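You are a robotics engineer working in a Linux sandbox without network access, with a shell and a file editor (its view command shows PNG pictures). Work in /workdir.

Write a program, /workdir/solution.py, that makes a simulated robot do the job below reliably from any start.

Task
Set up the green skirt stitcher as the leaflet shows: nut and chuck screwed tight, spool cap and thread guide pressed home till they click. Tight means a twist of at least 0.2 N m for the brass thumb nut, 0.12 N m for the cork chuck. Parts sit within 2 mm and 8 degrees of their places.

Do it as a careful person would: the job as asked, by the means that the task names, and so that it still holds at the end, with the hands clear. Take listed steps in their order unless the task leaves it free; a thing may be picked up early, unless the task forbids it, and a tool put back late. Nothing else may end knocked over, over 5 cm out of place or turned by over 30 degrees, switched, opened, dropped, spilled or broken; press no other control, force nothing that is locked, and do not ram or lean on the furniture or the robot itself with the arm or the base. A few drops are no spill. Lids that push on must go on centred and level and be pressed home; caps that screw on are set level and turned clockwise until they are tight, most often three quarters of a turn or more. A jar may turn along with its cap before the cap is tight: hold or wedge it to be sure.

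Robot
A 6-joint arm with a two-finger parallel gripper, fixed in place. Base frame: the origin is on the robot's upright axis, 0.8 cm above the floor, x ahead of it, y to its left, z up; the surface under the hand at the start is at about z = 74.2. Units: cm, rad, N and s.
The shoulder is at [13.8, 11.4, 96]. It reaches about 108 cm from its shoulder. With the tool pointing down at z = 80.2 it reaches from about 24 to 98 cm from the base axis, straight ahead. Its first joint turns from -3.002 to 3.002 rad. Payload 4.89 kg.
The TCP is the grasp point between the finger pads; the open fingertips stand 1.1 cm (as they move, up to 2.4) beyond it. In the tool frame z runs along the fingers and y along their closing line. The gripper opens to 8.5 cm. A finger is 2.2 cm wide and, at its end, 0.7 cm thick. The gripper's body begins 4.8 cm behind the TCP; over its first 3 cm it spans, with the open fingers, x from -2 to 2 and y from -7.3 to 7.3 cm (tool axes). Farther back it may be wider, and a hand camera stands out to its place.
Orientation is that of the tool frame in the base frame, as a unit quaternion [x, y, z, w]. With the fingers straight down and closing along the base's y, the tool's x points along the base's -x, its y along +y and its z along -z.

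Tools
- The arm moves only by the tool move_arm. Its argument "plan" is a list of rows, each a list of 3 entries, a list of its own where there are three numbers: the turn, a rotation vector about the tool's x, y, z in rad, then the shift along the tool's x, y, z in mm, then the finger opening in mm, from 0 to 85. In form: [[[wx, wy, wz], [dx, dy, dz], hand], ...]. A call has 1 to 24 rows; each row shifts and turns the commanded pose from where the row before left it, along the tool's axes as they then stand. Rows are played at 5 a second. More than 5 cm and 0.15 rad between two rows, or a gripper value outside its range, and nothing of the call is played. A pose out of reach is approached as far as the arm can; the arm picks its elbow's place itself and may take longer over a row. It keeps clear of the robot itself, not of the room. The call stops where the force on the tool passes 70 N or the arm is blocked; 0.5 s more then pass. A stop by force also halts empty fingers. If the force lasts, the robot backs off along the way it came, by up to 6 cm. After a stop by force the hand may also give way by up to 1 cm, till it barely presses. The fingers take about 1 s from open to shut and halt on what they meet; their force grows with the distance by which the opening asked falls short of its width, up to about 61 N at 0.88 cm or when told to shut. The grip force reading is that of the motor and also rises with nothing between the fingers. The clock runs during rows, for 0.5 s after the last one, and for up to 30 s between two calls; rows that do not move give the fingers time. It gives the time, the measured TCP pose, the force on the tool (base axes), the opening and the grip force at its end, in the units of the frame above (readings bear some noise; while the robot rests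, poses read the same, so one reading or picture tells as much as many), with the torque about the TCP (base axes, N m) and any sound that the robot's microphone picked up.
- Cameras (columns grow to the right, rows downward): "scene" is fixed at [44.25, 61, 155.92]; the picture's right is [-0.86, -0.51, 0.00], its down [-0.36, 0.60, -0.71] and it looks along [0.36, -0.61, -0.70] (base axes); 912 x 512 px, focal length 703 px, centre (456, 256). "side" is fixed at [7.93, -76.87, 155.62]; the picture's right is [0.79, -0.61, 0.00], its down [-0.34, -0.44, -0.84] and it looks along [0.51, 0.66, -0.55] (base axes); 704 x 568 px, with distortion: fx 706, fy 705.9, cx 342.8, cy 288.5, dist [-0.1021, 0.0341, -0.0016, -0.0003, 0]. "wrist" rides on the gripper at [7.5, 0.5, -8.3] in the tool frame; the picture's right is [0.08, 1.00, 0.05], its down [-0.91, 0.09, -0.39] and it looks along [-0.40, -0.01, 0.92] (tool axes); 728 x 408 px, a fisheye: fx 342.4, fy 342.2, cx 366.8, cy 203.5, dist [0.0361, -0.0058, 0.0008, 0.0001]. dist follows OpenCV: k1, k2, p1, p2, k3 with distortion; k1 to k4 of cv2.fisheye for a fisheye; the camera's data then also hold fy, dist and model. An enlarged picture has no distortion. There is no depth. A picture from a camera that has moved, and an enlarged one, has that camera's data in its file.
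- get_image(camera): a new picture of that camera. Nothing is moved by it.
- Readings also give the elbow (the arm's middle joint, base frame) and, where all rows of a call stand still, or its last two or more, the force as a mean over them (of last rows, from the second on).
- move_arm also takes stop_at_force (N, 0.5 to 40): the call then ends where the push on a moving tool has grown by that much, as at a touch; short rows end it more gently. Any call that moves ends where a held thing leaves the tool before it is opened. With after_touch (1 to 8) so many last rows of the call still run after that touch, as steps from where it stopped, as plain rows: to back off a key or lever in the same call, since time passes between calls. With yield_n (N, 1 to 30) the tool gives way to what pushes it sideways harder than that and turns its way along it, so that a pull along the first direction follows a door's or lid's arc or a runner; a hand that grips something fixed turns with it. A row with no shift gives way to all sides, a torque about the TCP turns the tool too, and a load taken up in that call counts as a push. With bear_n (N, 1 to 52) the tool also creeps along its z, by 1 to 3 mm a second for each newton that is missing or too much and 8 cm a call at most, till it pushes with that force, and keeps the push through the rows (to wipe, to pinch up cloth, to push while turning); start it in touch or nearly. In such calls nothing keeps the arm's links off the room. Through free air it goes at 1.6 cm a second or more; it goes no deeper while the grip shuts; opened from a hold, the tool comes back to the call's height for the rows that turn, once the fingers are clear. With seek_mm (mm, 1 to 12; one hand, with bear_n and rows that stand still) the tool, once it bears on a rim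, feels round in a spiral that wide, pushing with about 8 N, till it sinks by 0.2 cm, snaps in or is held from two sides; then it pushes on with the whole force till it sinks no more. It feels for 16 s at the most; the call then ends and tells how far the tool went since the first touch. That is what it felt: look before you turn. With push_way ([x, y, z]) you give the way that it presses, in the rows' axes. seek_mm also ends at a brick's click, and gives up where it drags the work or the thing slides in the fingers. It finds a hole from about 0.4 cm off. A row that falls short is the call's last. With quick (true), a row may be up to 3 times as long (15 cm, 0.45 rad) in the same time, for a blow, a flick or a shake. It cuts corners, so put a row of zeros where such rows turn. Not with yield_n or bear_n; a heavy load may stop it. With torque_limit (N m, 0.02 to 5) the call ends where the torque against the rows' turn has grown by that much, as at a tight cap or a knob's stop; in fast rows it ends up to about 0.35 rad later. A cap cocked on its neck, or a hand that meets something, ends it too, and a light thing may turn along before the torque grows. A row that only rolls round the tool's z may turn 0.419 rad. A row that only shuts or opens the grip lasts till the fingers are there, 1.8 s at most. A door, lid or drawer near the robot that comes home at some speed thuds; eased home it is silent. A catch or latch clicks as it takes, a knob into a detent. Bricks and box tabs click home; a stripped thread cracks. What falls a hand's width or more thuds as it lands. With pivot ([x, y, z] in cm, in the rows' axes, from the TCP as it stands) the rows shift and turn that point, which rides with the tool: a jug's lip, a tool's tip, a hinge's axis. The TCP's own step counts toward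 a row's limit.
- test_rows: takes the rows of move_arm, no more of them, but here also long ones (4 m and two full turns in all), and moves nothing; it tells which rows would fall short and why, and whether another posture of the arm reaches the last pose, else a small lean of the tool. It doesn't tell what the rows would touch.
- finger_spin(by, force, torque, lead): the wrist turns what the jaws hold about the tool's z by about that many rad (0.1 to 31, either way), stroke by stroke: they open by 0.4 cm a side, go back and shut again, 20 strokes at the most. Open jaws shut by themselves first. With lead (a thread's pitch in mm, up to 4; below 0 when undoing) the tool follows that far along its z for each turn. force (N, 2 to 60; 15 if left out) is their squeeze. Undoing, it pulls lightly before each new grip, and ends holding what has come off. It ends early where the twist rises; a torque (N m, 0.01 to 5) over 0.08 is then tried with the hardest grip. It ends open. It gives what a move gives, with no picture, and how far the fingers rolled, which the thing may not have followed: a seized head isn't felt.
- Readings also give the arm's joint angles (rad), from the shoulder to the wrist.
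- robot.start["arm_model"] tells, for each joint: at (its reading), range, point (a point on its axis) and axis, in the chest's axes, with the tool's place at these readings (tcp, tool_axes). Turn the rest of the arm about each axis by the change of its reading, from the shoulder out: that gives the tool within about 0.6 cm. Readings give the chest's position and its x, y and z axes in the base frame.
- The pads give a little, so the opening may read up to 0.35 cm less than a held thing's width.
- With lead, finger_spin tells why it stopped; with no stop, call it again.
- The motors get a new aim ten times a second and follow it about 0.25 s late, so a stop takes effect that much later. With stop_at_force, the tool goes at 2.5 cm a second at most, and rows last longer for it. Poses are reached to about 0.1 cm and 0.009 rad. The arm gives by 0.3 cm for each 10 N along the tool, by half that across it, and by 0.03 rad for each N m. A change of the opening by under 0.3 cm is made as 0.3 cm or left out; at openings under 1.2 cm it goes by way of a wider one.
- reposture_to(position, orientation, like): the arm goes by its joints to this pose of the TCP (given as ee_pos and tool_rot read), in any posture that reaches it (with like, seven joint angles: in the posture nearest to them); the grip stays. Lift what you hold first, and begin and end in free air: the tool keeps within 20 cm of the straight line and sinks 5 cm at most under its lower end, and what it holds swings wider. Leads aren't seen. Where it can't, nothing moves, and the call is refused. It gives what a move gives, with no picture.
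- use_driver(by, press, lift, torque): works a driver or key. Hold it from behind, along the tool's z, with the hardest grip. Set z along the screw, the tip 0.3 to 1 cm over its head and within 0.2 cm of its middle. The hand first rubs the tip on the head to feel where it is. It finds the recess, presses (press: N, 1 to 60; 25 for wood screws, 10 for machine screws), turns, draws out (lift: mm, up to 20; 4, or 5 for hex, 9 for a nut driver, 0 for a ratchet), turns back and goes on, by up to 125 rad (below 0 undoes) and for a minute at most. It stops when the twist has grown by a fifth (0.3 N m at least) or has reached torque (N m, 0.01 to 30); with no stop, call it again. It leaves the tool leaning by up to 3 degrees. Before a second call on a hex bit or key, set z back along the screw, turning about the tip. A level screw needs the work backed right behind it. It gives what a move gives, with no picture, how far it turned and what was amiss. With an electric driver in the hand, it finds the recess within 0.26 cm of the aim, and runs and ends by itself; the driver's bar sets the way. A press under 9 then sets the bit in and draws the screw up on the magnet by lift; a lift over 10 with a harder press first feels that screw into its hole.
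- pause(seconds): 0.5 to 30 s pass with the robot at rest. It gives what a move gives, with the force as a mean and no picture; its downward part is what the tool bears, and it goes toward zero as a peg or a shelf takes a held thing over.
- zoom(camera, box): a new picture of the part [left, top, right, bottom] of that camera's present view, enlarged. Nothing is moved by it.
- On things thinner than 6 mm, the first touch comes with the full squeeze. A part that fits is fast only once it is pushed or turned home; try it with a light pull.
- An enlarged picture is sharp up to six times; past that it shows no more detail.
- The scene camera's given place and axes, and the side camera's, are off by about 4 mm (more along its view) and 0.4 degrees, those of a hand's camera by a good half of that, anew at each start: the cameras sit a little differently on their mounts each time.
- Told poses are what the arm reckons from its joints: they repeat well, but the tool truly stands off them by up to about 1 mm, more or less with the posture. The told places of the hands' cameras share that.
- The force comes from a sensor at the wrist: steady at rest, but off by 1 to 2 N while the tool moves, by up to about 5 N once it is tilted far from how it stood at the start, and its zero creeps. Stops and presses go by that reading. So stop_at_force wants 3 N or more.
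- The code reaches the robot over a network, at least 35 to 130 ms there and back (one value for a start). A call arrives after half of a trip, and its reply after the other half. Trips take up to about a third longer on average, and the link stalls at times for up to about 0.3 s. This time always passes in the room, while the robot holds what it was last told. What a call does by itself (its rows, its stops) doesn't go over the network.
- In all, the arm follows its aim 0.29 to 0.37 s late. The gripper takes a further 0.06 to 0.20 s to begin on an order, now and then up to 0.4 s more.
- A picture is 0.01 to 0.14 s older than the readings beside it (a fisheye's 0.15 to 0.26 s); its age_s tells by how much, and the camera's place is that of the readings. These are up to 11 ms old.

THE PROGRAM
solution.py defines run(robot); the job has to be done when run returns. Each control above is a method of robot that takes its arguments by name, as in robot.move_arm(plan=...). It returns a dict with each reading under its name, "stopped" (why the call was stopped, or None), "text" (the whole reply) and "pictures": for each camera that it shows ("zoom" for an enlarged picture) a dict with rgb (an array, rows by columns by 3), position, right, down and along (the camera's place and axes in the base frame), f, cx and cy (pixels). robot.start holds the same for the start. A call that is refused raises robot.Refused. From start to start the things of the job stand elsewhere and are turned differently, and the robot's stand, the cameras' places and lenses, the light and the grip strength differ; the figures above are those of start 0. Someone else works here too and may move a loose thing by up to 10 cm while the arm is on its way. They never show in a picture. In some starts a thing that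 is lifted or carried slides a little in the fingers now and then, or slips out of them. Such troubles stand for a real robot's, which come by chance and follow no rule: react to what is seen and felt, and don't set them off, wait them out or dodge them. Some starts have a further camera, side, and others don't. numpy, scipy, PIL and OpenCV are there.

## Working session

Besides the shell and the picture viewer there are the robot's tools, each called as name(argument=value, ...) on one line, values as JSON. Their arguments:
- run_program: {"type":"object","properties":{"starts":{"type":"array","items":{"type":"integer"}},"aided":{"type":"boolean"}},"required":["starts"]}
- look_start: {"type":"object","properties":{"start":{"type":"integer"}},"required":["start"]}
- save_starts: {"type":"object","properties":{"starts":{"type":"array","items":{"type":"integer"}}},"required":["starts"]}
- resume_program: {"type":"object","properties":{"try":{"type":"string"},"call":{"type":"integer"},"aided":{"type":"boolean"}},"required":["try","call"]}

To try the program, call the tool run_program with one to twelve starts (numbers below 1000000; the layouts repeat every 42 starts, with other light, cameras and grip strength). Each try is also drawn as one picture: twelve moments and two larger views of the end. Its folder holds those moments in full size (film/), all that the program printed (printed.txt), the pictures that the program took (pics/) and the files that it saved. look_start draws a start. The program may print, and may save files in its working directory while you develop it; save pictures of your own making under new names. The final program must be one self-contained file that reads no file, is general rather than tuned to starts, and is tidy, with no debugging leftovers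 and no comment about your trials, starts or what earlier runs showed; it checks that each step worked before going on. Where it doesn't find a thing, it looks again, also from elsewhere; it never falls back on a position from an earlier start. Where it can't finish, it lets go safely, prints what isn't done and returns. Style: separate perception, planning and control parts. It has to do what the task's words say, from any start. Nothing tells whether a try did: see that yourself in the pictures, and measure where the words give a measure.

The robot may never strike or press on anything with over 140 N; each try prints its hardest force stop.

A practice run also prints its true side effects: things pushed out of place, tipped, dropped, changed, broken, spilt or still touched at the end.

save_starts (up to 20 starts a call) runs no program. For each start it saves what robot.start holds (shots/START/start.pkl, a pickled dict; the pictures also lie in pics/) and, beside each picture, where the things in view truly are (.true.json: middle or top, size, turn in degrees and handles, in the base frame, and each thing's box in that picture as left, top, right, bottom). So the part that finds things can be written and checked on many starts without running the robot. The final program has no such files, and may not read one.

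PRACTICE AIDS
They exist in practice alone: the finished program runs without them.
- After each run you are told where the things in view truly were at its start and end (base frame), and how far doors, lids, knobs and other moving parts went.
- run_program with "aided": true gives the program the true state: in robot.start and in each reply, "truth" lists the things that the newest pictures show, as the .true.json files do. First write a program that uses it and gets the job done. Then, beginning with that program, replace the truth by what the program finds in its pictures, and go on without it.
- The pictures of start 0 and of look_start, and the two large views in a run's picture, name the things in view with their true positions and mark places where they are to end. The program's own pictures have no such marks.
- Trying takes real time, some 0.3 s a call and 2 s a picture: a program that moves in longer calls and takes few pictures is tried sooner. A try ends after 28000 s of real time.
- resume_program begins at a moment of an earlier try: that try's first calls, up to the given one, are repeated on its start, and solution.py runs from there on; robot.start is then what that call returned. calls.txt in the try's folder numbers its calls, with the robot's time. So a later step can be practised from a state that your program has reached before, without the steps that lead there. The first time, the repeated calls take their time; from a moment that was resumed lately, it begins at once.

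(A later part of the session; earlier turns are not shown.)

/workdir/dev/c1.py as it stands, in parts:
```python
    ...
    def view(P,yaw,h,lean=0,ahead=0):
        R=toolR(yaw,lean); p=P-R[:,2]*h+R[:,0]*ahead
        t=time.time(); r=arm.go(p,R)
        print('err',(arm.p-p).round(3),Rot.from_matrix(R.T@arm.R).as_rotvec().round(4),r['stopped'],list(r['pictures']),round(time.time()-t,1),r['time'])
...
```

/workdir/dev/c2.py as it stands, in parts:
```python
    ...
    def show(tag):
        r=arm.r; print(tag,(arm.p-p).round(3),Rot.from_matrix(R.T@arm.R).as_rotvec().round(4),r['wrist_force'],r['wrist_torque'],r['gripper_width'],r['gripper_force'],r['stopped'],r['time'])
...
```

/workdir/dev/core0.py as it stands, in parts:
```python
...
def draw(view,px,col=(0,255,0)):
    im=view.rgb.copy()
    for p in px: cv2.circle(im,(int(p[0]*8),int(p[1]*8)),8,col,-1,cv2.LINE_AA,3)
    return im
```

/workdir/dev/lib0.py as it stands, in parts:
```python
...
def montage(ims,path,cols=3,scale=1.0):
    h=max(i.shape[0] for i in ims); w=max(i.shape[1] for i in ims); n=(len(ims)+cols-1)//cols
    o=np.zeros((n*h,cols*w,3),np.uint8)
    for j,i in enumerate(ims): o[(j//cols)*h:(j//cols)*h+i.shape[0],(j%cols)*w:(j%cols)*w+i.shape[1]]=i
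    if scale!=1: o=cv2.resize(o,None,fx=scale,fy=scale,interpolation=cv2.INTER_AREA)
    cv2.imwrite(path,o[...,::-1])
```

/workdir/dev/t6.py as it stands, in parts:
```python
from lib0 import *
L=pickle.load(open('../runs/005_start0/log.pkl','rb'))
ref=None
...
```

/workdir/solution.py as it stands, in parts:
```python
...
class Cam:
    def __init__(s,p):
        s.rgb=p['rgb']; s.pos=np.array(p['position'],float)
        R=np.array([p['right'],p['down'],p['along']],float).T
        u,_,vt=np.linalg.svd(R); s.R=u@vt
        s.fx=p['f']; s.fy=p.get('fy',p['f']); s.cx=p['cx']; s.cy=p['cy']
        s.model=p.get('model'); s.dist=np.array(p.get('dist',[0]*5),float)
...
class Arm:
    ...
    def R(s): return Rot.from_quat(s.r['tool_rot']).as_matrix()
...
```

```bash
mkdir -p /workdir/src; cd /workdir/src; cat > a_model.py <<'EOF'
"""Sets up the skirt stitcher: twelve parts go onto four posts in the leaflet's order.

The file has five parts: the model of the kit, perception, planning, control and the job.
Lengths are in cm, angles in rad and forces in N, in the robot's base frame unless noted.
"""
from dataclasses import dataclass, replace

import cv2
import numpy as np
from scipy.optimize import least_squares
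from scipy.spatial.transform import Rotation

# ======================================================================================
# Model: geometry helpers and the shapes of the kit
# ======================================================================================

UP = np.array([0.0, 0.0, 1.0])


class Setback(Exception):
    """A step did not work out; the job may try it again."""


def unit(v):
    v = np.asarray(v, float)
    return v / np.maximum(np.linalg.norm(v, axis=-1, keepdims=True), 1e-12)


def level(angle):
    """The level unit vector with this bearing."""
    return np.array([np.cos(angle), np.sin(angle), 0.0])


def bearing(v):
    return np.arctan2(v[1], v[0])


def span(v):
    """The level length of a vector, or of each in an array."""
    return np.hypot(v[..., 0], v[..., 1])


def angle_between(a, b):
    return np.arctan2(np.linalg.norm(np.cross(a, b)), np.dot(a, b))


def turn(vector):
    return Rotation.from_rotvec(vector).as_matrix()


def turn_vector(matrix):
    return Rotation.from_matrix(matrix).as_rotvec()


def swing(a, b):
    """The shortest rotation that takes direction a to direction b."""
    about = np.cross(a, b)
    if np.linalg.norm(about) < 1e-9:
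        about = np.cross(a, np.roll(a, 1))
    return turn(unit(about) * angle_between(a, b))


@dataclass(frozen=True, eq=False)
class Pose:
    """A frame: its origin p, and its axes as the columns of R."""
    p: np.ndarray
    R: np.ndarray

    @property
    def axis(self):
        return self.R[:, 2]

    def __matmul__(self, other):
        return Pose(self.p + self.R @ other.p, self.R @ other.R)

    def inverse(self):
        return Pose(-self.p @ self.R, self.R.T)

    def outward(self, points):
        return np.asarray(points, float) @ self.R.T + self.p

    def inward(self, points):
        return (np.asarray(points, float) - self.p) @ self.R

    def shifted(self, shift):
        return Pose(self.p + shift, self.R)


class Shape:
    """A solid of revolution about its middle, from an outline of (radius, height) corners."""
    CELL = 0.01

    def __init__(self, outline, scale=1.0):
        corners = np.array(outline, float) * scale
        self.radius, self.height = corners.max(0)
        self.outline = corners - [0.0, self.height / 2]
        self.extent = np.hypot(self.radius, self.height / 2)
        grid = np.zeros((int(self.height / self.CELL) + 6, int(self.radius / self.CELL) + 4), np.uint8)
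        cv2.fillPoly(grid, [np.round(corners / self.CELL + [0, 2]).astype(np.int32)], 1)
        self.section = cv2.erode(grid, np.ones((3, 3))) > 0

    def contains(self, points):
        rows, columns = self.section.shape
        r = np.minimum(span(points) / self.CELL + 0.5, columns - 1)
        z = np.clip((points[..., 2] + self.height / 2) / self.CELL + 2.5, 0, rows - 1)
        return self.section[z.astype(int), r.astype(int)]

    def drop(self, axis):
        """How far the lowest point lies under the middle when the solid has this axis."""
        return np.max(self.outline[:, 0] * span(axis) - self.outline[:, 1] * axis[2])

    def rims(self, spacing):
        """Points and tangents on the circles that the outline's corners sweep."""
        rings = [circle(r, z, int(np.clip(2 * np.pi * r / spacing, 12, 64))) for r, z in self.outline if r > 0]
        return join(rings)

    def contour(self, eye, spacing=0.12):
        """Points and tangents of the rims and silhouette lines that show from the eye."""
        curves = [self.rims(spacing)]
        for (r, z), (dr, dz) in zip(self.outline, np.roll(self.outline, -1, 0) - self.outline):
            if dz < spacing:
                continue
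            facing = (r + dr / dz * (eye[2] - z)) / max(span(eye), 1e-6)
            for side in (-1, 1) if abs(facing) < 1 else ():
                out = level(bearing(eye) + side * np.arccos(facing))
                curves.append(segment(out * r + UP * z, out * (r + dr) + UP * (z + dz), spacing))
        points, tangents = join(curves)
        steps = np.r_[0.02, 0.04, np.arange(0.07, 2 * self.extent, 0.1)]
        hidden = self.contains(points[:, None] + steps[:, None] * unit(eye - points)[:, None]).any(1)
        return points[~hidden], tangents[~hidden]


def circle(radius, height, count):
    a = np.arange(count) * 2 * np.pi / count
    points = np.column_stack([radius * np.cos(a), radius * np.sin(a), np.full(count, height)])
    return points, np.column_stack([-np.sin(a), np.cos(a), np.zeros(count)])


def segment(a, b, spacing):
    count = int(np.ceil(np.linalg.norm(b - a) / spacing))
    share = (np.arange(count)[:, None] + 0.5) / count
    return a + share * (b - a), np.tile(unit(b - a), (count, 1))


def join(pairs):
    return tuple(np.concatenate(side) for side in zip(*pairs))


def tube(outer, inner, height, bevel, lead=0.08):
    return ((inner + lead, 0), (outer - bevel, 0), (outer, bevel), (outer, height - bevel),
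            (outer - bevel, height), (inner + lead, height), (inner, height - lead), (inner, lead))


# The stitcher at its nominal size. The origin is the middle of the plate's top, x runs from
# the spool pin to the wheel spindle, and the name label lies on the side of negative y.
PLATE_HALF = np.array([15.0, 6.25])
PLATE_THICKNESS = 1.6
LABEL = np.array([[-9.0, -5.3, 0.0], [3.0, -5.3, 0.0], [3.0, -3.9, 0.0], [-9.0, -3.9, 0.0]])
BOLT, BOLT_RADIUS = np.array([13.9, 5.1, 0.1]), 0.57
BARE_PLATE = np.array([4.0, -2.5, 0.0])
POSTS = {
    "pin": ((-10.75, 0.5), ((0, 0), (0.4, 0), (0.4, 7.25), (0.28, 7.4), (0, 7.4))),
    "stud": ((-4.0, 0.5), ((0, 0), (0.3, 0), (0.3, 4.63), (0.3, 6.05), (0.2, 6.2), (0, 6.2))),
    "socket": ((1.78, 2.22), ((0.435, 0), (1.0, 0), (1.0, 1.55), (0.95, 1.6), (0.53, 1.6), (0.435, 1.5))),
    "spindle": ((9.2, 0.5), ((0, 0), (0.6, 0), (0.6, 3.7), (0.4, 3.85), (0.4, 4.68), (0.3, 4.85), (0, 4.85))),
}
EOF
cat > b_perception.py <<'EOF'


# ======================================================================================
# Perception
# ======================================================================================

class View:
    """A picture without distortion. `mount` corrects the told camera pose: shift, then turn."""

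    def __init__(self, picture, mount=np.zeros(6)):
        self.rgb = picture["rgb"]
        axes = np.column_stack([picture[name] for name in ("right", "down", "along")])
        self.told = Pose(np.array(picture["position"], float), Rotation.from_matrix(axes).as_matrix())
        self.camera = nudged(self.told, mount)
        self.focal = float(picture["f"])
        self.centre = np.array([picture["cx"], picture["cy"]], float) - 0.5
        self.smooth = cv2.GaussianBlur(self.rgb.astype(np.float32), (0, 0), 0.9)
        self.tone = np.log(self.smooth + 25.0)

    def project(self, points, mount=None):
        local = (self.camera if mount is None else nudged(self.told, mount)).inward(points)
        return local[..., :2] / np.maximum(local[..., 2:], 1e-3) * self.focal + self.centre

    def on_plane(self, pixels, height):
        """Where the rays through these pixels meet a level plane."""
        flat = (np.asarray(pixels, float) - self.centre) / self.focal
        rays = np.concatenate([flat, np.ones_like(flat[..., :1])], -1) @ self.camera.R.T
        return self.camera.p + rays * (height - self.camera.p[2]) / np.minimum(rays[..., 2:], -1e-3)

    def inside(self, pixels, margin=3):
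        return np.all((pixels >= margin) & (pixels < np.array(self.rgb.shape[1::-1]) - margin), -1)

    def from_above(self, middle, half, cell):
        """The level square round `middle` as seen from above: colours, points, and which show."""
        steps = np.arange(-half, half, cell)
        points = middle + np.stack([*np.meshgrid(steps, steps), np.zeros((len(steps),) * 2)], -1)
        pixels = self.project(points)
        return sample(self.smooth, pixels), points, self.inside(pixels)


def nudged(pose, change):
    """The pose shifted by change[:3] and turned by change[3:6], both in its own axes."""
    return pose @ Pose(np.asarray(change[:3]), turn(change[3:6]))


def sample(image, pixels):
    pixels = np.asarray(pixels, np.float32)
    return cv2.remap(image, pixels[..., 0], pixels[..., 1], cv2.INTER_LINEAR, borderMode=cv2.BORDER_REPLICATE)


def blobs(mask, least):
    """The connected regions of a mask that have at least so many cells, largest first."""
    count, labels, stats, _ = cv2.connectedComponentsWithStats(mask.astype(np.uint8))
    order = sorted(range(1, count), key=lambda i: -stats[i, cv2.CC_STAT_AREA])
    return [labels == i for i in order if stats[i, cv2.CC_STAT_AREA] >= least]


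def rectangle(points):
    """The smallest level rectangle round points: its pose (x along the length) and its sides."""
    (x, y), (length, width), degrees = cv2.minAreaRect(points[:, :2].astype(np.float32))
    if length < width:
        length, width, degrees = width, length, degrees + 90
    return Pose(np.array([x, y, points[0, 2]]), turn(UP * np.radians(degrees))), np.array([length, width])


def edges_near(view, pixels, normals, reach):
    """Offsets and strengths (0 to 1) of the picture's edges along each normal."""
    steps = np.arange(-reach - 2, reach + 3)
    along = normals[:, ::-1] * [-1, 1]
    line = pixels[:, None] + steps[:, None] * normals[:, None]
    left, middle, right = (sample(view.tone, line + k * along[:, None]) for k in (-1.5, 0.0, 1.5))
    mean = (left + middle + right) / 3
    across = np.linalg.norm(mean[:, 2:] - mean[:, :-2], axis=-1) / 2
    aslant = np.linalg.norm(right - left, axis=-1)[:, 2:-2] / 3
    before, here, after = across[:, :-2], across[:, 1:-1], across[:, 2:]
    peak = (here > before) & (here >= after) & (aslant < 0.5 * here) & view.inside(pixels)[:, None]
    fine = 0.5 * (before - after) / np.minimum(before - 2 * here + after, -1e-9)
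    return steps[2:-2] + np.where(peak, fine, 0.0), peak * here ** 2 / (here ** 2 + 0.025 ** 2)


def align(views, contour, draw, start, spread, reaches, prior=None):
    """Fits a model's edges to those of the pictures, from coarse to fine.

    contour(x, view) gives the model's visible points and tangents, draw(x, k, points) their
    pixels in view k. `spread` tells how far each parameter may stray from `prior`, `reaches`
    how many pixels away edges are sought. Gives the parameters and each view's share of matches.
    """
    x, spread = np.array(start, float), np.array(spread, float)
    prior = x.copy() if prior is None else prior
    for reach in reaches:
        curves = [contour(x, view) for view in views]

        def drawn(values, ahead=0.0):
            return [draw(values, k, points + ahead * tangents) for k, (points, tangents) in enumerate(curves)]

        pixels = drawn(x)
        normals = [unit((b - a)[:, ::-1] * [-1, 1]) for a, b in zip(pixels, drawn(x, 0.01))]
        offsets, strengths = join([edges_near(*each, 2 * reach) for each in zip(views, pixels, normals)])
        flat, across, rows = np.concatenate(pixels), np.concatenate(normals), np.arange(len(offsets))
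        slopes = np.column_stack([np.sum((np.concatenate(drawn(x + 1e-3 * spread * e)) - flat) * across, 1) / 1e-3
                                  for e in np.eye(len(x))])
        step = np.zeros(len(x))
        for width in np.geomspace(reach, reach / 2, 6):
            pull = strengths * np.exp(-0.5 * ((offsets - (slopes @ step)[:, None]) / width) ** 2)
            best = pull.argmax(1)
            weighted = slopes.T * pull[rows, best] / (3 * width) ** 2
            step = np.linalg.solve(weighted @ slopes + np.eye(len(x)),
                                   weighted @ offsets[rows, best] - (x - prior) / spread)
        x = x + step * spread
    matches = np.split(pull[rows, best], np.cumsum([len(p) for p in pixels])[:-1])
    return x, np.array([m.mean() for m in matches])


# ---------------------------------------------------------------------------- the stitcher

def find_plate(view, height):
    """The rough pose of the green plate, its ends not yet told apart, or None."""
    middle = view.on_plane(np.array(view.rgb.shape[1::-1]) / 2, height)
    colours, points, seen = view.from_above(middle, 90.0, 0.25)
    red, green, blue = np.moveaxis(colours + 1, -1, 0)
    mask = seen & (green > 1.15 * red) & (green > 0.9 * blue) & (blue > 0.95 * red)
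    mask = cv2.morphologyEx(mask.astype(np.uint8), cv2.MORPH_OPEN, np.ones((3, 3)))
    found = [rectangle(points[blob]) for blob in blobs(mask, 100 / 0.25 ** 2)]
    misfits = [np.abs(np.log(sides / (2 * PLATE_HALF))).sum() for _, sides in found]
    return found[int(np.argmin(misfits))][0] if found and min(misfits) < 0.7 else None


def find_label(view, plate):
    """The plate's pose turned the right way round and the pixels of its label's corners, or None."""
    colours, points, seen = view.from_above(plate.p, 20.0, 0.05)
    on_plate = seen & np.all(np.abs(plate.inward(points)[..., :2]) < PLATE_HALF + [-2.5, 1.0], -1)
    light = colours.min(-1)
    dark, bright = np.percentile(light[on_plate], [30, 98.5])
    for share in (0.6, 0.75, 0.45, 0.85):
        for blob in blobs(on_plate & (light > dark + share * (bright - dark)), 6 / 0.05 ** 2):
            label, sides = rectangle(points[blob])
            if np.abs(np.log(sides / np.ptp(LABEL, axis=0)[:2])).max() < 0.25:
                if label.inward(plate.p)[1] < 0:
                    label = Pose(label.p, turn(UP * np.pi) @ label.R)
                corners = label.outward(np.sign(LABEL - LABEL.mean(0)) * np.r_[sides / 2, 0])
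                return Pose(label.outward(-LABEL.mean(0)), label.R), view.project(corners)
    return None


class Stitcher:
    """The plate's pose and scale together with the hand camera's mount, as the pictures give them."""
    POST_SHAPES = {name: Shape(outline) for name, (_, outline) in POSTS.items()}
    MOUNT_SPREAD = [0.25, 0.25, 0.5, 0.005, 0.005, 0.005]

    def __init__(self, values):
        self.values = np.array(values, float)
        self.pose = Pose(self.values[:3], turn(UP * self.values[3]))
        self.scale, self.mount = self.values[4], self.values[5:]
        self.table = self.values[2] - PLATE_THICKNESS * self.scale

    def point(self, nominal):
        return self.pose.outward(np.asarray(nominal, float) * self.scale)

    def on_post(self, post, height):
        return self.point([*POSTS[post][0], height])

    def contour(self, view):
        eye = self.pose.inward(view.camera.p) / self.scale
        curves = [segment(a, b, 0.25) for a, b in zip(LABEL, np.roll(LABEL, -1, 0))]
        points, tangents = circle(BOLT_RADIUS, 0.0, 20)
        curves += [(points + BOLT * [sx, sy, 1], tangents) for sx in (-1, 1) for sy in (-1, 1)]
        for name, shape in self.POST_SHAPES.items():
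            middle = np.r_[POSTS[name][0], shape.height / 2]
            points, tangents = shape.contour(eye - middle)
            curves.append((points + middle, tangents))
        return join(curves)

    @classmethod
    def from_labels(cls, views, corners, plate):
        start = np.r_[plate.p, bearing(plate.R[:, 0]), 1.0, np.zeros(6)]
        spread = np.r_[3.0, 3.0, 3.0, 0.3, 0.1, cls.MOUNT_SPREAD]

        def misfit(x):
            gaps = [view.project(cls(x).point(LABEL), x[5:]) - seen for view, seen in zip(views, corners)]
            return np.r_[np.ravel(gaps) / 2.0, (x - start) / spread]

        return cls(least_squares(misfit, start, x_scale=spread, loss="soft_l1").x)

    def refined(self, views, reaches, touched=None):
        """Fitted to the edges in all views; `touched` is the plate's height as the fingers felt it."""
        start = self.values.copy()
        if touched is not None:
            start[5:8] += (touched - start[2]) * views[0].told.R[2]
            start[2] = touched
        spread = np.r_[1.0, 1.0, 1.0 if touched is None else 0.001, 0.1, 0.05, self.MOUNT_SPREAD]
        x, matches = align(views, lambda x, view: Stitcher(x).contour(view),
                           lambda x, k, points: views[k].project(Stitcher(x).point(points), x[5:]),
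                           start, spread, reaches, np.r_[start[:5], np.zeros(6)])
        return Stitcher(x), matches
EOF
cat > c_planning.py <<'EOF'


# ======================================================================================
# Planning
# ======================================================================================

def tool_axes(heading, lean=0.0):
    """Fingers down with the camera behind `heading`, then pointed ahead by `lean`."""
    return turn(UP * heading) @ turn([0.0, -lean, 0.0]) @ np.diag([-1.0, 1.0, -1.0])


def tip_reach(opening):
    """How far the fingertips stand beyond the TCP; they swing on 5.7 cm links."""
    return 2.4 - 5.715 + np.sqrt(5.715 ** 2 - (opening / 2 - 0.6) ** 2)


class Kinematics:
    """The arm in its elbow-up posture, with link lengths taken from the robot's own model."""
    STRAIGHTEST_ELBOW = 0.16

    def __init__(self, start):
        model = start["arm_model"]
        moving = [0, 1, 3, 4, 5, 6]
        points, axes = np.array(model["point"])[moving], np.array(model["axis"])[moving]
        self.limits = np.array(model["range"])[moving] + [0.05, -0.05]
        self.limits[2, 0] = self.STRAIGHTEST_ELBOW
        self.root = points[0] + start["chest position"]
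        self.upper = np.linalg.norm(np.cross(points[2] - points[1], axes[1]))
        self.fore = np.linalg.norm(np.cross(points[3] - points[2], axes[1]))
        self.aside = (points[4] - points[0]) @ axes[1]
        self.wrist = (points[4] - points[5]) @ axes[4]
        self.hand = (model["tcp"] - points[4]) @ axes[5]

    def heading(self, point):
        """The first joint's angle with the wrist over this point."""
        out = point - self.root
        return bearing(out) - np.arcsin(min(self.aside / max(span(out), 1e-6), 1.0))

    def joints(self, pose):
        """The joint angles that reach a tool pose, or None."""
        wrist = pose.p - self.hand * pose.axis
        first = self.heading(wrist)
        ahead, aside = level(first), level(first + np.pi / 2)
        link = unit(np.cross(pose.axis, aside))
        out = wrist - self.wrist * link - self.root
        x, z = out @ ahead, out[2]
        cosine = (x * x + z * z - self.upper ** 2 - self.fore ** 2) / (2 * self.upper * self.fore)
        if abs(cosine) > 1:
            return None
        elbow = np.arccos(cosine)
        shoulder = np.arctan2(x, z) - np.arctan2(self.fore * np.sin(elbow), self.upper + self.fore * cosine)
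        pitch = np.arctan2(-link[2], link @ ahead)
        roll = np.arctan2(np.cross(pose.R[:, 0], link) @ pose.axis, -link @ pose.R[:, 0])
        angles = np.array([first, shoulder, elbow, shoulder + elbow - pitch, np.arccos(pose.axis @ aside), roll])
        return angles if np.all((angles >= self.limits[:, 0]) & (angles <= self.limits[:, 1])) else None

    def chain(self, angles):
        """The tool pose at these joint angles, and the arm's corners from the elbow outward."""
        first, shoulder, elbow, bend, swivel, roll = angles
        ahead, aside = level(first), level(first + np.pi / 2)
        pitch = shoulder + elbow - bend
        link = ahead * np.cos(pitch) - UP * np.sin(pitch)
        axis = aside * np.cos(swivel) + np.cross(aside, link) * np.sin(swivel)
        corners = self.root + np.cumsum([
            self.upper * (ahead * np.sin(shoulder) + UP * np.cos(shoulder)),
            self.fore * (ahead * np.sin(shoulder + elbow) + UP * np.cos(shoulder + elbow)),
            self.aside * aside, self.wrist * link], 0)
        x = -link * np.cos(roll) - np.cross(axis, link) * np.sin(roll)
        return Pose(corners[-1] + self.hand * axis, np.column_stack([x, np.cross(axis, x), axis])), corners
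EOF
cat > d_control.py <<'EOF'


# ======================================================================================
# Control
# ======================================================================================

class Arm:
    """Moves the tool, keeps the latest readings and takes the hand camera's pictures."""
    MOST_ROWS = 24

    def __init__(self, robot):
        self.robot = robot
        self.reading = robot.start
        self.opening = min(self.width, 8.5)
        self.settled = True
        self.mount = np.zeros(6)
        self.lens = robot.start["pictures"]["wrist"]
        self.camera = self.pose.inverse() @ View(self.lens).told

    @property
    def pose(self):
        return Pose(np.array(self.reading["ee_pos"], float), Rotation.from_quat(self.reading["tool_rot"]).as_matrix())

    @property
    def width(self):
        return self.reading["gripper_width"]

    def call(self, control, **arguments):
        self.reading = getattr(self.robot, control)(**arguments)
        self.settled = control == "pause"
        return self.reading

    def play(self, rows, **options):
        """Plays (turn, shift) rows; tells whether all of them ran."""
        plan = [[list(map(float, spin)), [10 * float(d) for d in shift], 10 * float(self.opening)]
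                for spin, shift in rows]
        for first in range(0, len(plan), self.MOST_ROWS):
            if self.call("move_arm", plan=plan[first:first + self.MOST_ROWS], **options)["stopped"]:
                return False
        return True

    def follow(self, poses, step=4.0, **options):
        """Goes through the poses in straight lines, at most `step` cm a row."""
        rows, here = [], self.pose
        for pose in poses:
            change = here.inverse() @ pose
            spin = turn_vector(change.R)
            count = int(max(np.linalg.norm(change.p) / step, np.linalg.norm(spin) / 0.145)) + 1
            rows += [(spin / count, change.p @ turn(spin * i / count) / count) for i in range(count)]
            here = pose
        return self.play(rows, **options)

    def slide(self, shift, step=2.0, **options):
        """Shifts the tool without turning it."""
        return self.follow([self.pose.shifted(shift)], step, **options)

    def set_opening(self, opening):
        self.opening = float(np.clip(opening, 0.0, 8.5))
        self.play([(np.zeros(3), np.zeros(3))] * 2)

    def settle(self):
        if not self.settled:
            self.call("pause", seconds=0.7)

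    def look(self, points):
        """An enlarged hand-camera picture that holds these points."""
        self.settle()
        lens, local = self.lens, nudged(self.pose @ self.camera, self.mount).inward(points)
        matrix = np.array([[lens["f"], 0, lens["cx"]], [0, lens.get("fy", lens["f"]), lens["cy"]], [0, 0, 1]])
        flat = local[:, :2] / np.maximum(local[:, 2:], 1.0)
        middle, half = (flat.max(0) + flat.min(0)) / 2, max(np.ptp(flat, axis=0).max() / 2, 0.18)
        corners = np.c_[middle + half * np.array([[-1, -1], [1, -1], [-1, 1], [1, 1]]), np.ones(4)][None]
        model = cv2.fisheye if lens.get("model") == "fisheye" else cv2
        distortion = np.array(lens.get("dist", np.zeros(4)), float)
        pixels = model.projectPoints(corners, np.zeros(3), np.zeros(3), matrix, distortion)[0].reshape(4, 2)
        size = np.array(lens["rgb"].shape[1::-1])
        low, high = np.sort(pixels, 0)[1:3]
        low = np.clip(low, 0, size - 40)
        box = np.r_[low, np.clip(high, low + 40, size)]
        return View(self.robot.zoom(camera="wrist", box=[int(b) for b in box])["pictures"]["zoom"], self.mount)

    def look_at(self, point, radius):
        across = (self.pose @ self.camera).R[:, :2].T * radius
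        return self.look(np.r_[point + across, point - across])
EOF
cat > ../dev/c4.py <<'EOF'

import pickle
def run(robot):
    arm=Arm(robot); kin=Kinematics(robot.start)
    print(kin.joints(arm.pose), robot.start['joint angles'], vars(kin))
    def go(pose):
        a,b=kin.joints(arm.pose),kin.joints(pose)
        if a is None: arm.follow([pose]); return
        n=int(np.abs(b-a).max()/0.4)+1
        arm.follow([kin.chain(a+(b-a)*(i+1)/n)[0] for i in range(n)])
        print('go',(arm.pose.p-pose.p).round(2),(np.delete(arm.reading['joint angles'],2)-b).round(3),arm.reading['stopped'])
    plate=find_plate(View(robot.start['pictures']['scene']),76.4)
    h=kin.heading(plate.p); views=[]; corners=[]
    rim=np.array([[sx*17,sy*8,0] for sx in(-1,1) for sy in(-1,1)])
    P=plate.p+UP*22
    for y in (0,1.6,-1.6):
        go(Pose(P,tool_axes(h+y))); v=arm.look(plate.outward(rim))
        if y==0: plate=find_plate(v,76.4)
        plate2,c=find_label(v,plate); views.append(v); corners.append(c)
    st=Stitcher.from_labels(views,corners,plate2); print(st.values.round(3))
    st,m=st.refined(views,(8,5,3,2)); print(st.values.round(3),m.round(2))
    arm.opening=2.0
    go(Pose(st.point(BARE_PLATE)+UP*13,tool_axes(st.values[3]+np.pi/2)))
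    arm.slide(-UP*8.5); ok=arm.slide(-UP*3.6,0.16,stop_at_force=4)
    touched=arm.pose.p[2]-tip_reach(arm.width); print('touch',ok,touched)
    arm.slide(UP*11); arm.opening=8.5
    st,m=st.refined(views,(3,2),touched); print(st.values.round(3),m.round(2)); arm.mount=st.mount
    for name in POSTS:
        H=Stitcher.POST_SHAPES[name].height
        for y in ((0,) if name!='stud' else (0,2.0,-2.0)):
            go(Pose(st.on_post(name,12),tool_axes(h+y))); views.append(arm.look_at(st.on_post(name,H/2),6))
    st,m=st.refined(views,(10,6,3,2),touched); print(st.values.round(3),m.round(2)); arm.mount=st.mount
    def vantage(T,dist,slant0):
        for slant in np.arange(slant0,1.2,0.05):
            hd=kin.heading(T); R=tool_axes(hd,slant-0.2); eye=T+dist*(UP*np.cos(slant)-level(hd)*np.sin(slant))
            p=Pose(eye-R@arm.camera.p,R); q=kin.joints(p)
            if q is not None and q[2]>0.5: return p
    for u,v in [(-33,-16),(-33,12),(0,12),(0,-16),(33,-16),(33,12)]:
        T=st.pose.outward([u,v,-1.6]); go(vantage(T,45,0.2)); arm.look_at(T,20)
    # close looks at the true places
    for t in sorted(robot.start['truth'][:12],key=lambda t:t['centre'][1]):
        T=np.array(t['centre']); go(vantage(T,24,0.0)); arm.look_at(T,9)
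    pickle.dump(dict(values=st.values,touched=touched,truth=robot.start['truth']),open('log.pkl','wb'))
    print(st.values.round(3),st.table,' '*1500)
EOF
cat a_model.py b_perception.py c_planning.py d_control.py ../dev/c4.py > ../solution.py
```

```text
(no output)
```

run_program(starts=[1,2], aided=true)

```text
start 1: the program ran to its end; ended at 121 s after 87 calls; force stops 0; side effects: none; picture: runs/006_start1/film.png
truly, at the start (base frame, cm): spool seat middle [66.5, 21.6, 76.2], turned -144.0 degrees; thread spool middle [68.8, 39.6, 78.4], turned 174.0 degrees; brass pillar middle [95.0, 18.6, 77.1], turned -45.0 degrees; tension disc middle [72.3, -1.2, 77.6], turned 90.0 degrees; tension disc middle [73.5, -7.3, 77.6], turned -78.0 degrees; tension buffer middle [57.8, 5.5, 76.3], turned -74.0 degrees; bronze ring middle [81.3, 45.9, 76.1], turned -123.0 degrees; hand wheel middle [94.0, 45.1, 77.1], turned -129.0 degrees; spool cap middle [84.5, 56.3, 76.4], turned 143.0 degrees; brass thumb nut middle [61.7, 14.5, 76.4], turned -137.0 degrees; thread guide middle [91.9, 10.1, 76.5], turned -68.0 degrees; cork chuck middle [96.3, 23.5, 77.0], turned -117.0 degrees
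truly, at the end (base frame, cm): spool seat middle [66.5, 21.6, 76.2], turned -144.0 degrees; thread spool middle [68.8, 39.6, 78.4], turned 174.0 degrees; brass pillar middle [95.0, 18.6, 77.1], turned -45.0 degrees; tension disc middle [72.3, -1.2, 77.6], turned 90.0 degrees; tension disc middle [73.5, -7.3, 77.6], turned -78.0 degrees; tension buffer middle [57.8, 5.5, 76.3], turned -74.0 degrees; bronze ring middle [81.3, 45.9, 76.1], turned -123.0 degrees; hand wheel middle [94.0, 45.1, 77.1], turned -129.0 degrees; spool cap middle [84.5, 56.3, 76.4], turned 143.0 degrees; brass thumb nut middle [61.7, 14.5, 76.4], turned -137.0 degrees; thread guide middle [91.9, 10.1, 76.5], turned -68.0 degrees; cork chuck middle [96.3, 23.5, 77.0], turned -117.0 degrees; orange wheel middle [77.1, 63.0, 77.5], turned -147.0 degrees; guard thumb nut middle [82.9, 78.1, 87.2], turned -95.0 degrees; wheel flange middle [83.7, 86.0, 82.9], turned -95.0 degrees; orange wheel middle [83.7, 86.0, 80.7], turned -95.0 degrees
.08 -0.05] [-0.001 -0.001  0.004  0.003 -0.003 -0.005] None
go [-0.01  0.   -0.04] [ 0.003  0.    -0.001  0.     0.006  0.007] None
go [ 0.08 -0.03 -0.04] [ 0.001  0.001  0.001  0.003  0.002 -0.002] None
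go [-0.07  0.04 -0.04] [ 0.    -0.001  0.002 -0.003  0.    -0.003] None
go [-0.04  0.06 -0.02] [ 0.001 -0.003  0.006  0.007 -0.003  0.003] None
go [-0.02 -0.02 -0.08] [-0.     0.005 -0.01  -0.012  0.001  0.001] None
go [0.04 0.07 0.01] [-0.001 -0.003  0.003  0.004 -0.003 -0.003] None
go [ 0.01 -0.14  0.01] [-0.    -0.001 -0.001 -0.002  0.003  0.001] None
go [0.02 0.09 0.05] [ 0.002  0.002 -0.004 -0.002  0.001 -0.001] None
go [-0.03 -0.04 -0.1 ] [-0.001  0.003 -0.01  -0.015 -0.     0.004] None
go [-0.01 -0.07  0.  ] [ 0.    -0.007  0.014  0.012  0.003  0.002] None
go [-0.02  0.06 -0.05] [-0.001  0.     0.001 -0.    -0.004 -0.001] None
[ 8.0688e+01  2.3552e+01  7.7214e+01 -1.6710e+00  9.7000e-01  7.1000e-02
  2.0000e-02 -7.0000e-03  0.0000e+00  1.0000e-03  1.0000e-03] 75.66197191037504

start 2: the program ran to its end; ended at 123 s after 86 calls; force stops 0; side effects: none; picture: runs/006_start2/film.png
truly, at the start (base frame, cm): spool seat middle [73.9, 51.7, 75.1], turned 142.0 degrees; thread spool middle [87.3, 52.5, 77.6], turned 3.0 degrees; brass pillar middle [86.0, -5.6, 76.2], turned -77.0 degrees; tension disc middle [66.9, 6.6, 76.8], turned -87.0 degrees; tension disc middle [68.7, 0.0, 76.8], turned 109.0 degrees; tension buffer middle [56.8, 17.6, 75.2], turned -113.0 degrees; bronze ring middle [89.3, 30.4, 75.0], turned -34.0 degrees; hand wheel middle [88.5, 63.5, 76.2], turned -84.0 degrees; spool cap middle [63.1, 34.8, 75.4], turned -73.0 degrees; brass thumb nut middle [85.0, 36.7, 75.4], turned -147.0 degrees; thread guide middle [83.9, 22.6, 75.4], turned 153.0 degrees; cork chuck middle [55.8, 31.2, 76.1], turned 94.0 degrees
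truly, at the end (base frame, cm): spool seat middle [73.9, 51.7, 75.1], turned 142.0 degrees; thread spool middle [87.3, 52.5, 77.6], turned 3.0 degrees; brass pillar middle [86.0, -5.6, 76.2], turned -77.0 degrees; tension disc middle [66.9, 6.6, 76.8], turned -87.0 degrees; tension disc middle [68.7, 0.0, 76.8], turned 109.0 degrees; tension buffer middle [56.8, 17.6, 75.2], turned -113.0 degrees; bronze ring middle [89.3, 30.4, 75.0], turned -34.0 degrees; hand wheel middle [88.5, 63.5, 76.2], turned -84.0 degrees; spool cap middle [63.1, 34.8, 75.4], turned -73.0 degrees; brass thumb nut middle [85.0, 36.7, 75.4], turned -147.0 degrees; thread guide middle [83.9, 22.6, 75.4], turned 153.0 degrees; cork chuck middle [55.8, 31.2, 76.1], turned 94.0 degrees; orange wheel middle [68.7, 72.4, 76.4], turned -44.0 degrees; guard thumb nut middle [72.4, 85.8, 86.1], turned -91.0 degrees; wheel flange middle [72.5, 93.6, 81.8], turned -91.0 degrees; orange wheel middle [72.5, 93.6, 79.6], turned -91.0 degrees
.16  0.  ] [ 0.     0.006 -0.012 -0.008  0.006  0.005] None
go [-0.1  -0.04  0.02] [-0.002 -0.003  0.005  0.005 -0.002 -0.004] None
go [ 0.   -0.01 -0.01] [ 0.    -0.003  0.007  0.01   0.004  0.001] None
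go [-0.06 -0.03  0.05] [-0.001 -0.004  0.003  0.002  0.    -0.001] None
go [ 0.01  0.13 -0.13] [ 0.002  0.011 -0.02  -0.016  0.003 -0.004] None
go [-0.02  0.02  0.01] [ 0.     0.004 -0.008 -0.01   0.004  0.003] None
go [-0.02 -0.14 -0.05] [-0.    -0.002  0.007  0.009  0.002 -0.004] None
go [0.05 0.06 0.02] [ 0.     0.002 -0.004 -0.004 -0.     0.006] None
go [ 0.01  0.09 -0.04] [ 0.     0.003 -0.006 -0.004 -0.002 -0.005] None
go [0.02 0.   0.09] [ 0.     0.    -0.004 -0.004  0.002  0.001] None
go [-0.1   0.09  0.02] [ 0.001 -0.003  0.006  0.005 -0.     0.005] None
go [-0.08  0.02  0.02] [-0.    -0.005  0.01   0.006 -0.003 -0.004] None
[ 7.4790e+01  3.1283e+01  7.6305e+01 -1.5830e+00  1.0790e+00  1.4100e-01
  3.2000e-02  2.0900e-01 -1.0000e-03  3.0000e-03  2.0000e-03] 74.57837961729356
```

```bash
cd /workdir; ls runs; cat runs/*start1/printed.txt | cut -c1-200 | head -40; ls runs/*start1/pics | head -12
```

```text
002_start0
003_start0
004_start0
005_start0
006_start1
006_start2
[ 0.80384809 -0.15883849  1.73886691  1.57858836  1.57218421  0.80384909] [0.805, -0.159, 0.0, 1.738, 1.578, 1.571, 0.805] {'limits': array([[-2.91706,  2.91706],
       [-1.60806,  1.90477],
       [ 0.16   ,  2.81234],
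       [-1.10192,  4.71475],
       [-2.91706,  2.91706],
       [-3.00433,  3.00433]]), 'root': array([5.990e+00, 1.000e-02, 9.602e+01]), 'upper': np.float64(42.49694884033667), 'fore': np.float64(39.190502999078745), 'aside': np.float64(13.395299999999999)
go [ 0.02  0.05 -0.13] [-0.002  0.004 -0.006 -0.009 -0.005  0.   ] None
go [ 0.01 -0.03  0.1 ] [ 0.    -0.003  0.003  0.004  0.002 -0.006] None
go [-0.03 -0.01  0.12] [ 0.     0.001 -0.006 -0.009  0.002  0.   ] None
[ 8.0672e+01  2.3545e+01  7.6974e+01 -1.6690e+00  9.7800e-01  8.8000e-02
 -3.1000e-02 -4.6000e-02  0.0000e+00  1.0000e-03  0.0000e+00]
[ 8.0677e+01  2.3553e+01  7.7010e+01 -1.6690e+00  9.7400e-01  4.7000e-02
  1.9000e-02  3.3000e-02  2.0000e-03  2.0000e-03  0.0000e+00] [0.7  0.71 0.66]
go [-0.02 -0.01 -0.09] [-0.001 -0.003  0.007  0.007 -0.004  0.003] None
touch False 77.21401543590933
[ 8.0687e+01  2.3553e+01  7.7214e+01 -1.6690e+00  9.6700e-01  4.9000e-02
  6.1000e-02  5.8000e-02  2.0000e-03  2.0000e-03  0.0000e+00] [0.7  0.71 0.67]
go [ 0.01  0.02 -0.01] [ 0.     0.002 -0.003 -0.004  0.002  0.   ] None
go [ 0.01 -0.05  0.03] [ 0.    -0.002  0.005  0.006  0.002 -0.   ] None
go [ 0.01 -0.03 -0.03] [ 0.    -0.001  0.004  0.003 -0.002  0.001] None
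go [ 0.01 -0.05 -0.01] [ 0.     0.001 -0.002 -0.002  0.002  0.002] None
go [-0.02 -0.03 -0.04] [-0.001  0.    -0.001 -0.004 -0.005 -0.005] None
go [0.06 0.04 0.04] [ 0.    -0.001  0.002  0.005  0.    -0.001] None
[ 8.0688e+01  2.3552e+01  7.7214e+01 -1.6710e+00  9.7000e-01  7.1000e-02
  2.0000e-02 -7.0000e-03  0.0000e+00  1.0000e-03  1.0000e-03] [0.68 0.7  0.66 0.14 0.21 0.35 0.36 0.17 0.13]
go [ 0.05 -0.01  0.03] [ 0.001  0.002 -0.006 -0.004  0.004  0.004] None
go [ 0.03  0.06 -0.02] [ 0.     0.001 -0.003 -0.003 -0.002 -0.005] None
go [-0.07  0.07 -0.02] [ 0.    -0.001  0.002 -0.002 -0.004  0.001] None
go [ 0.08 -0.06 -0.09] [ 0.     0.002 -0.     0.001  0.003  0.   ] None
go [-0.11 -0.1  -0.08] [-0.003 -0.004  0.007  0.003 -0.004 -0.003] None
go [-0.02  0.04  0.09] [-0.     0.002 -0.008 -0.01  -0.004  0.001] None
go [ 0.02 -0.08 -0.05] [-0.001 -0.001  0.004  0.003 -0.003 -0.005] None
go [-0.01  0.   -0.04] [ 0.003  0.    -0.001  0.     0.006  0.007] None
go [ 0.08 -0.03 -0.04] [ 0.001  0.001  0.001  0.003  0.002 -0.002] None
go [-0.07  0.04 -0.04] [ 0.    -0.001  0.002 -0.003  0.    -0.003] None
go [-0.04  0.06 -0.02] [ 0.001 -0.003  0.006  0.007 -0.003  0.003] None
go [-0.02 -0.02 -0.08] [-0.     0.005 -0.01  -0.012  0.001  0.001] None
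go [0.04 0.07 0.01] [-0.001 -0.003  0.003  0.004 -0.003 -0.003] None
go [ 0.01 -0.14  0.01] [-0.    -0.001 -0.001 -0.002  0.003  0.001] None
go [0.02 0.09 0.05] [ 0.002  0.002 -0.004 -0.002  0.001 -0.001] None
000_scene.json
000_scene.png
000_side.json
000_side.png
000_wrist.json
000_wrist.png
004_zoom.json
004_zoom.png
008_zoom.json
008_zoom.png
013_zoom.json
013_zoom.png
```

```bash
cd /workdir/dev; cat > env.py <<'EOF'
import glob, json, pickle, sys, os
import numpy as np
np.set_printoptions(suppress=True,linewidth=200)
for f in sorted(glob.glob('/workdir/src/[a-e]_*.py')): exec(compile(open(f).read(),f,'exec'))
from lib0 import montage
def load(path):
    p=json.load(open(path[:-4]+'.json')); p['rgb']=cv2.imread(path)[...,::-1].copy(); return p
def rundir(s,n=None): return sorted(glob.glob(f'/workdir/runs/{"*" if n is None else "%03d"%n}_start{s}'))[-1]
def zooms(d): return [load(f) for f in sorted(glob.glob(d+'/pics/*_zoom.png'),key=lambda f:int(os.path.basename(f).split('_')[0]))]
def dots(im,px,col=(0,255,0),r=6):
    for p in px:
        if np.abs(p).max()<5000: cv2.circle(im,(int(p[0]*8),int(p[1]*8)),r,col,-1,cv2.LINE_AA,3)
    return im
EOF
cat > t7.py <<'EOF'
from env import *
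import re
for s in map(int,sys.argv[1:]):
    d=rundir(s); log=pickle.load(open(d+'/log.pkl','rb')); st=Stitcher(log['values']); V=[View(p,st.mount) for p in zooms(d)[:9]]
    def draw(x,k,P):
        Q=P.copy()
        for i,n in enumerate(POSTS):
            m=span(P-np.r_[POSTS[n][0],0])<1.1; Q[m]+=np.r_[x[11+3*i:13+3*i],0]; Q[m&(P[:,2]>.5),2]+=x[13+3*i]
        m=np.abs(P[:,0])>13; Q[m,:2]+=np.sign(P[m,:2])*x[23:25]
        m=(P[:,1]<-3.5)&~m
        Q[m,0]+=np.where(P[m,0]<-3,x[25],x[26]); Q[m,1]+=np.where(P[m,1]<-4.6,x[27],x[28])
        return V[k].project(Stitcher(x[:11]).point(Q),x[5:11])
    x0=np.r_[st.values,np.zeros(18)]
    x,m=align(V,lambda x,v:Stitcher(x[:11]).contour(v),draw,x0,np.r_[1,1,.001,.1,1e-5,Stitcher.MOUNT_SPREAD,[.2]*18],(6,4,3,2,2))
    print(s,x[:11].round(4),m.round(2),'wheel',[t['size'][0]/8 for t in log['truth'] if t['name']=='hand wheel'])
    sc=x[4]
    for i,n in enumerate(POSTS): print('   ',n,((np.r_[POSTS[n][0],Stitcher.POST_SHAPES[n].height]+x[11+3*i:14+3*i])*sc).round(3))
    print('    bolt',((BOLT[:2]+x[23:25])*sc).round(3),'label',((np.array([-9,3,-5.3,-3.9])+x[25:])*sc).round(3))
EOF
python3 t7.py 1 2; python3 -c "
from env import *
Z=zooms(rundir(1))
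montage([z['rgb'] for z in Z[9:15]],'../v/a.png',3,0.8)"
```

```text
1 [80.6886 23.5398 77.214  -1.6681  0.97    0.0699 -0.0325  0.0551 -0.0012  0.0017 -0.0002] [0.72 0.73 0.69 0.22 0.36 0.38 0.39 0.19 0.2 ] wheel [0.9625]
    pin [-10.457   0.494   7.119]
    stud [-3.875  0.498  5.942]
    socket [1.724 2.138 1.503]
    spindle [8.873 0.489 4.697]
    bolt [13.417  4.912] label [-8.715  2.905 -5.124 -3.748]
2 [74.8059 31.2874 76.3051 -1.5815  1.0792  0.149  -0.011   0.2364 -0.0019  0.0032  0.0001] [0.74 0.71 0.75 0.18 0.27 0.4  0.39 0.14 0.22] wheel [1.075]
    pin [-11.62    0.534   7.949]
    stud [-4.299  0.53   6.649]
    socket [1.951 2.359 1.683]
    spindle [9.906 0.534 5.181]
    bolt [14.944  5.482] label [-9.678  3.243 -5.717 -4.199]
```

View /workdir/v/a.png

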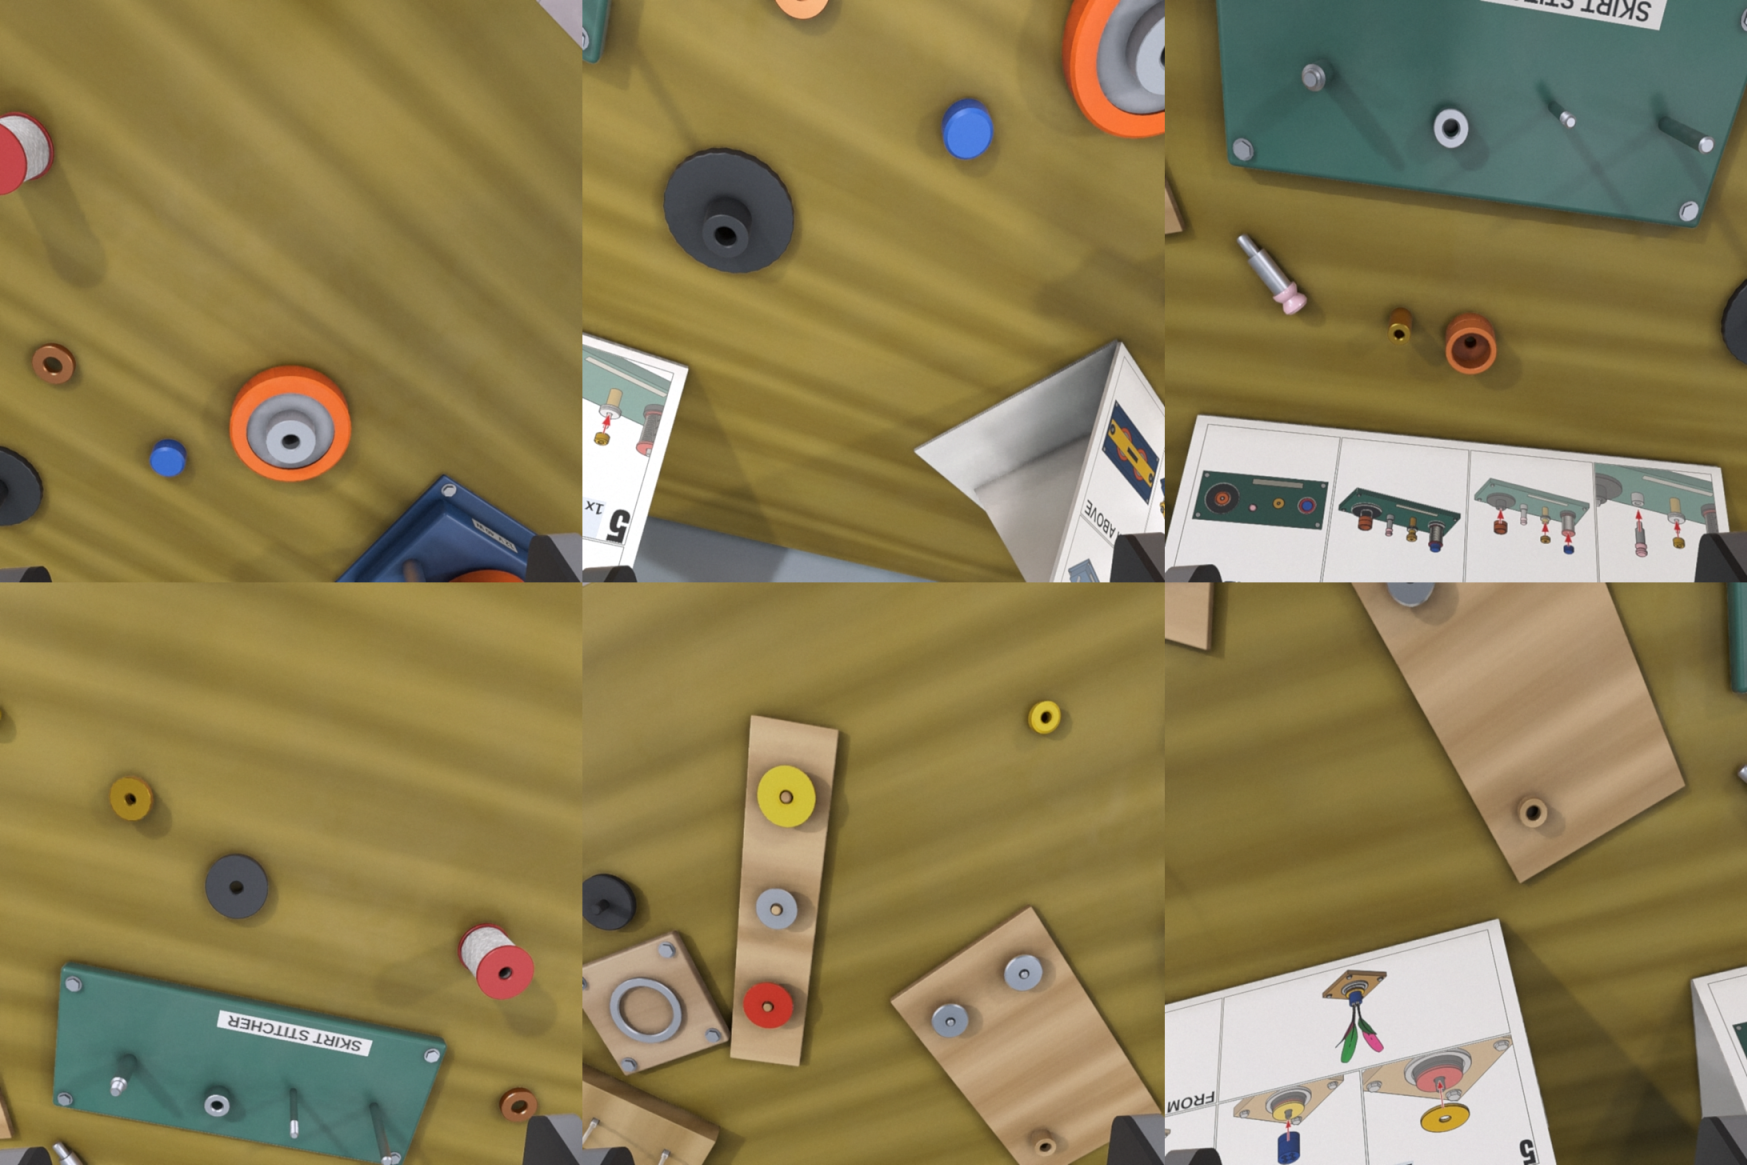

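```bash
cd /workdir
cd src; sed -i 's/"pin": ((-10.75, 0.5)/"pin": ((-10.8, 0.5)/; s/"socket": ((1.78, 2.22)/"socket": ((1.8, 2.2)/; s/^LABEL = .*/LABEL = np.array([[-9.0, -5.3, 0.03], [3.0, -5.3, 0.03], [3.0, -3.9, 0.03], [-9.0, -3.9, 0.03]])/' a_model.py
python3 - <<'EOF'
s=open('../dev/c4.py').read()
s=s.replace("[(-33,-16),(-33,12),(0,12),(0,-16),(33,-16),(33,12)]","[(-34,-15),(-34,13),(-11,13),(-11,-15),(11,-15),(11,13),(34,13),(34,-15)]").replace("go(vantage(T,45,0.2)); arm.look_at(T,20)","go(vantage(T,46,0.25)); arm.look_at(T,21)").replace("slant-0.2)","slant-0.25)")
s=s.replace("import pickle","import pickle,builtins\nLOG=open('log.txt','w')\ndef print(*a): builtins.print(*a,file=LOG,flush=True)")
s=s.replace("; arm.look_at(T,21)","; print([t for t in arm.reading.get('truth',[]) if t['name'] in ('leaflet','parts board')]); arm.look_at(T,21)")
s=s.replace("    # close looks","    go(vantage(st.pose.outward([10,25,0]),46,.6)); print([t for t in robot.get_image(camera='wrist')['truth'] if t['name'] in ('leaflet','parts board')])\n    # close looks")
open('../dev/c4.py','w').write(s)
EOF
cat a_model.py b_perception.py c_planning.py d_control.py ../dev/c4.py > ../solution.py
```

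```text
(no output)
```

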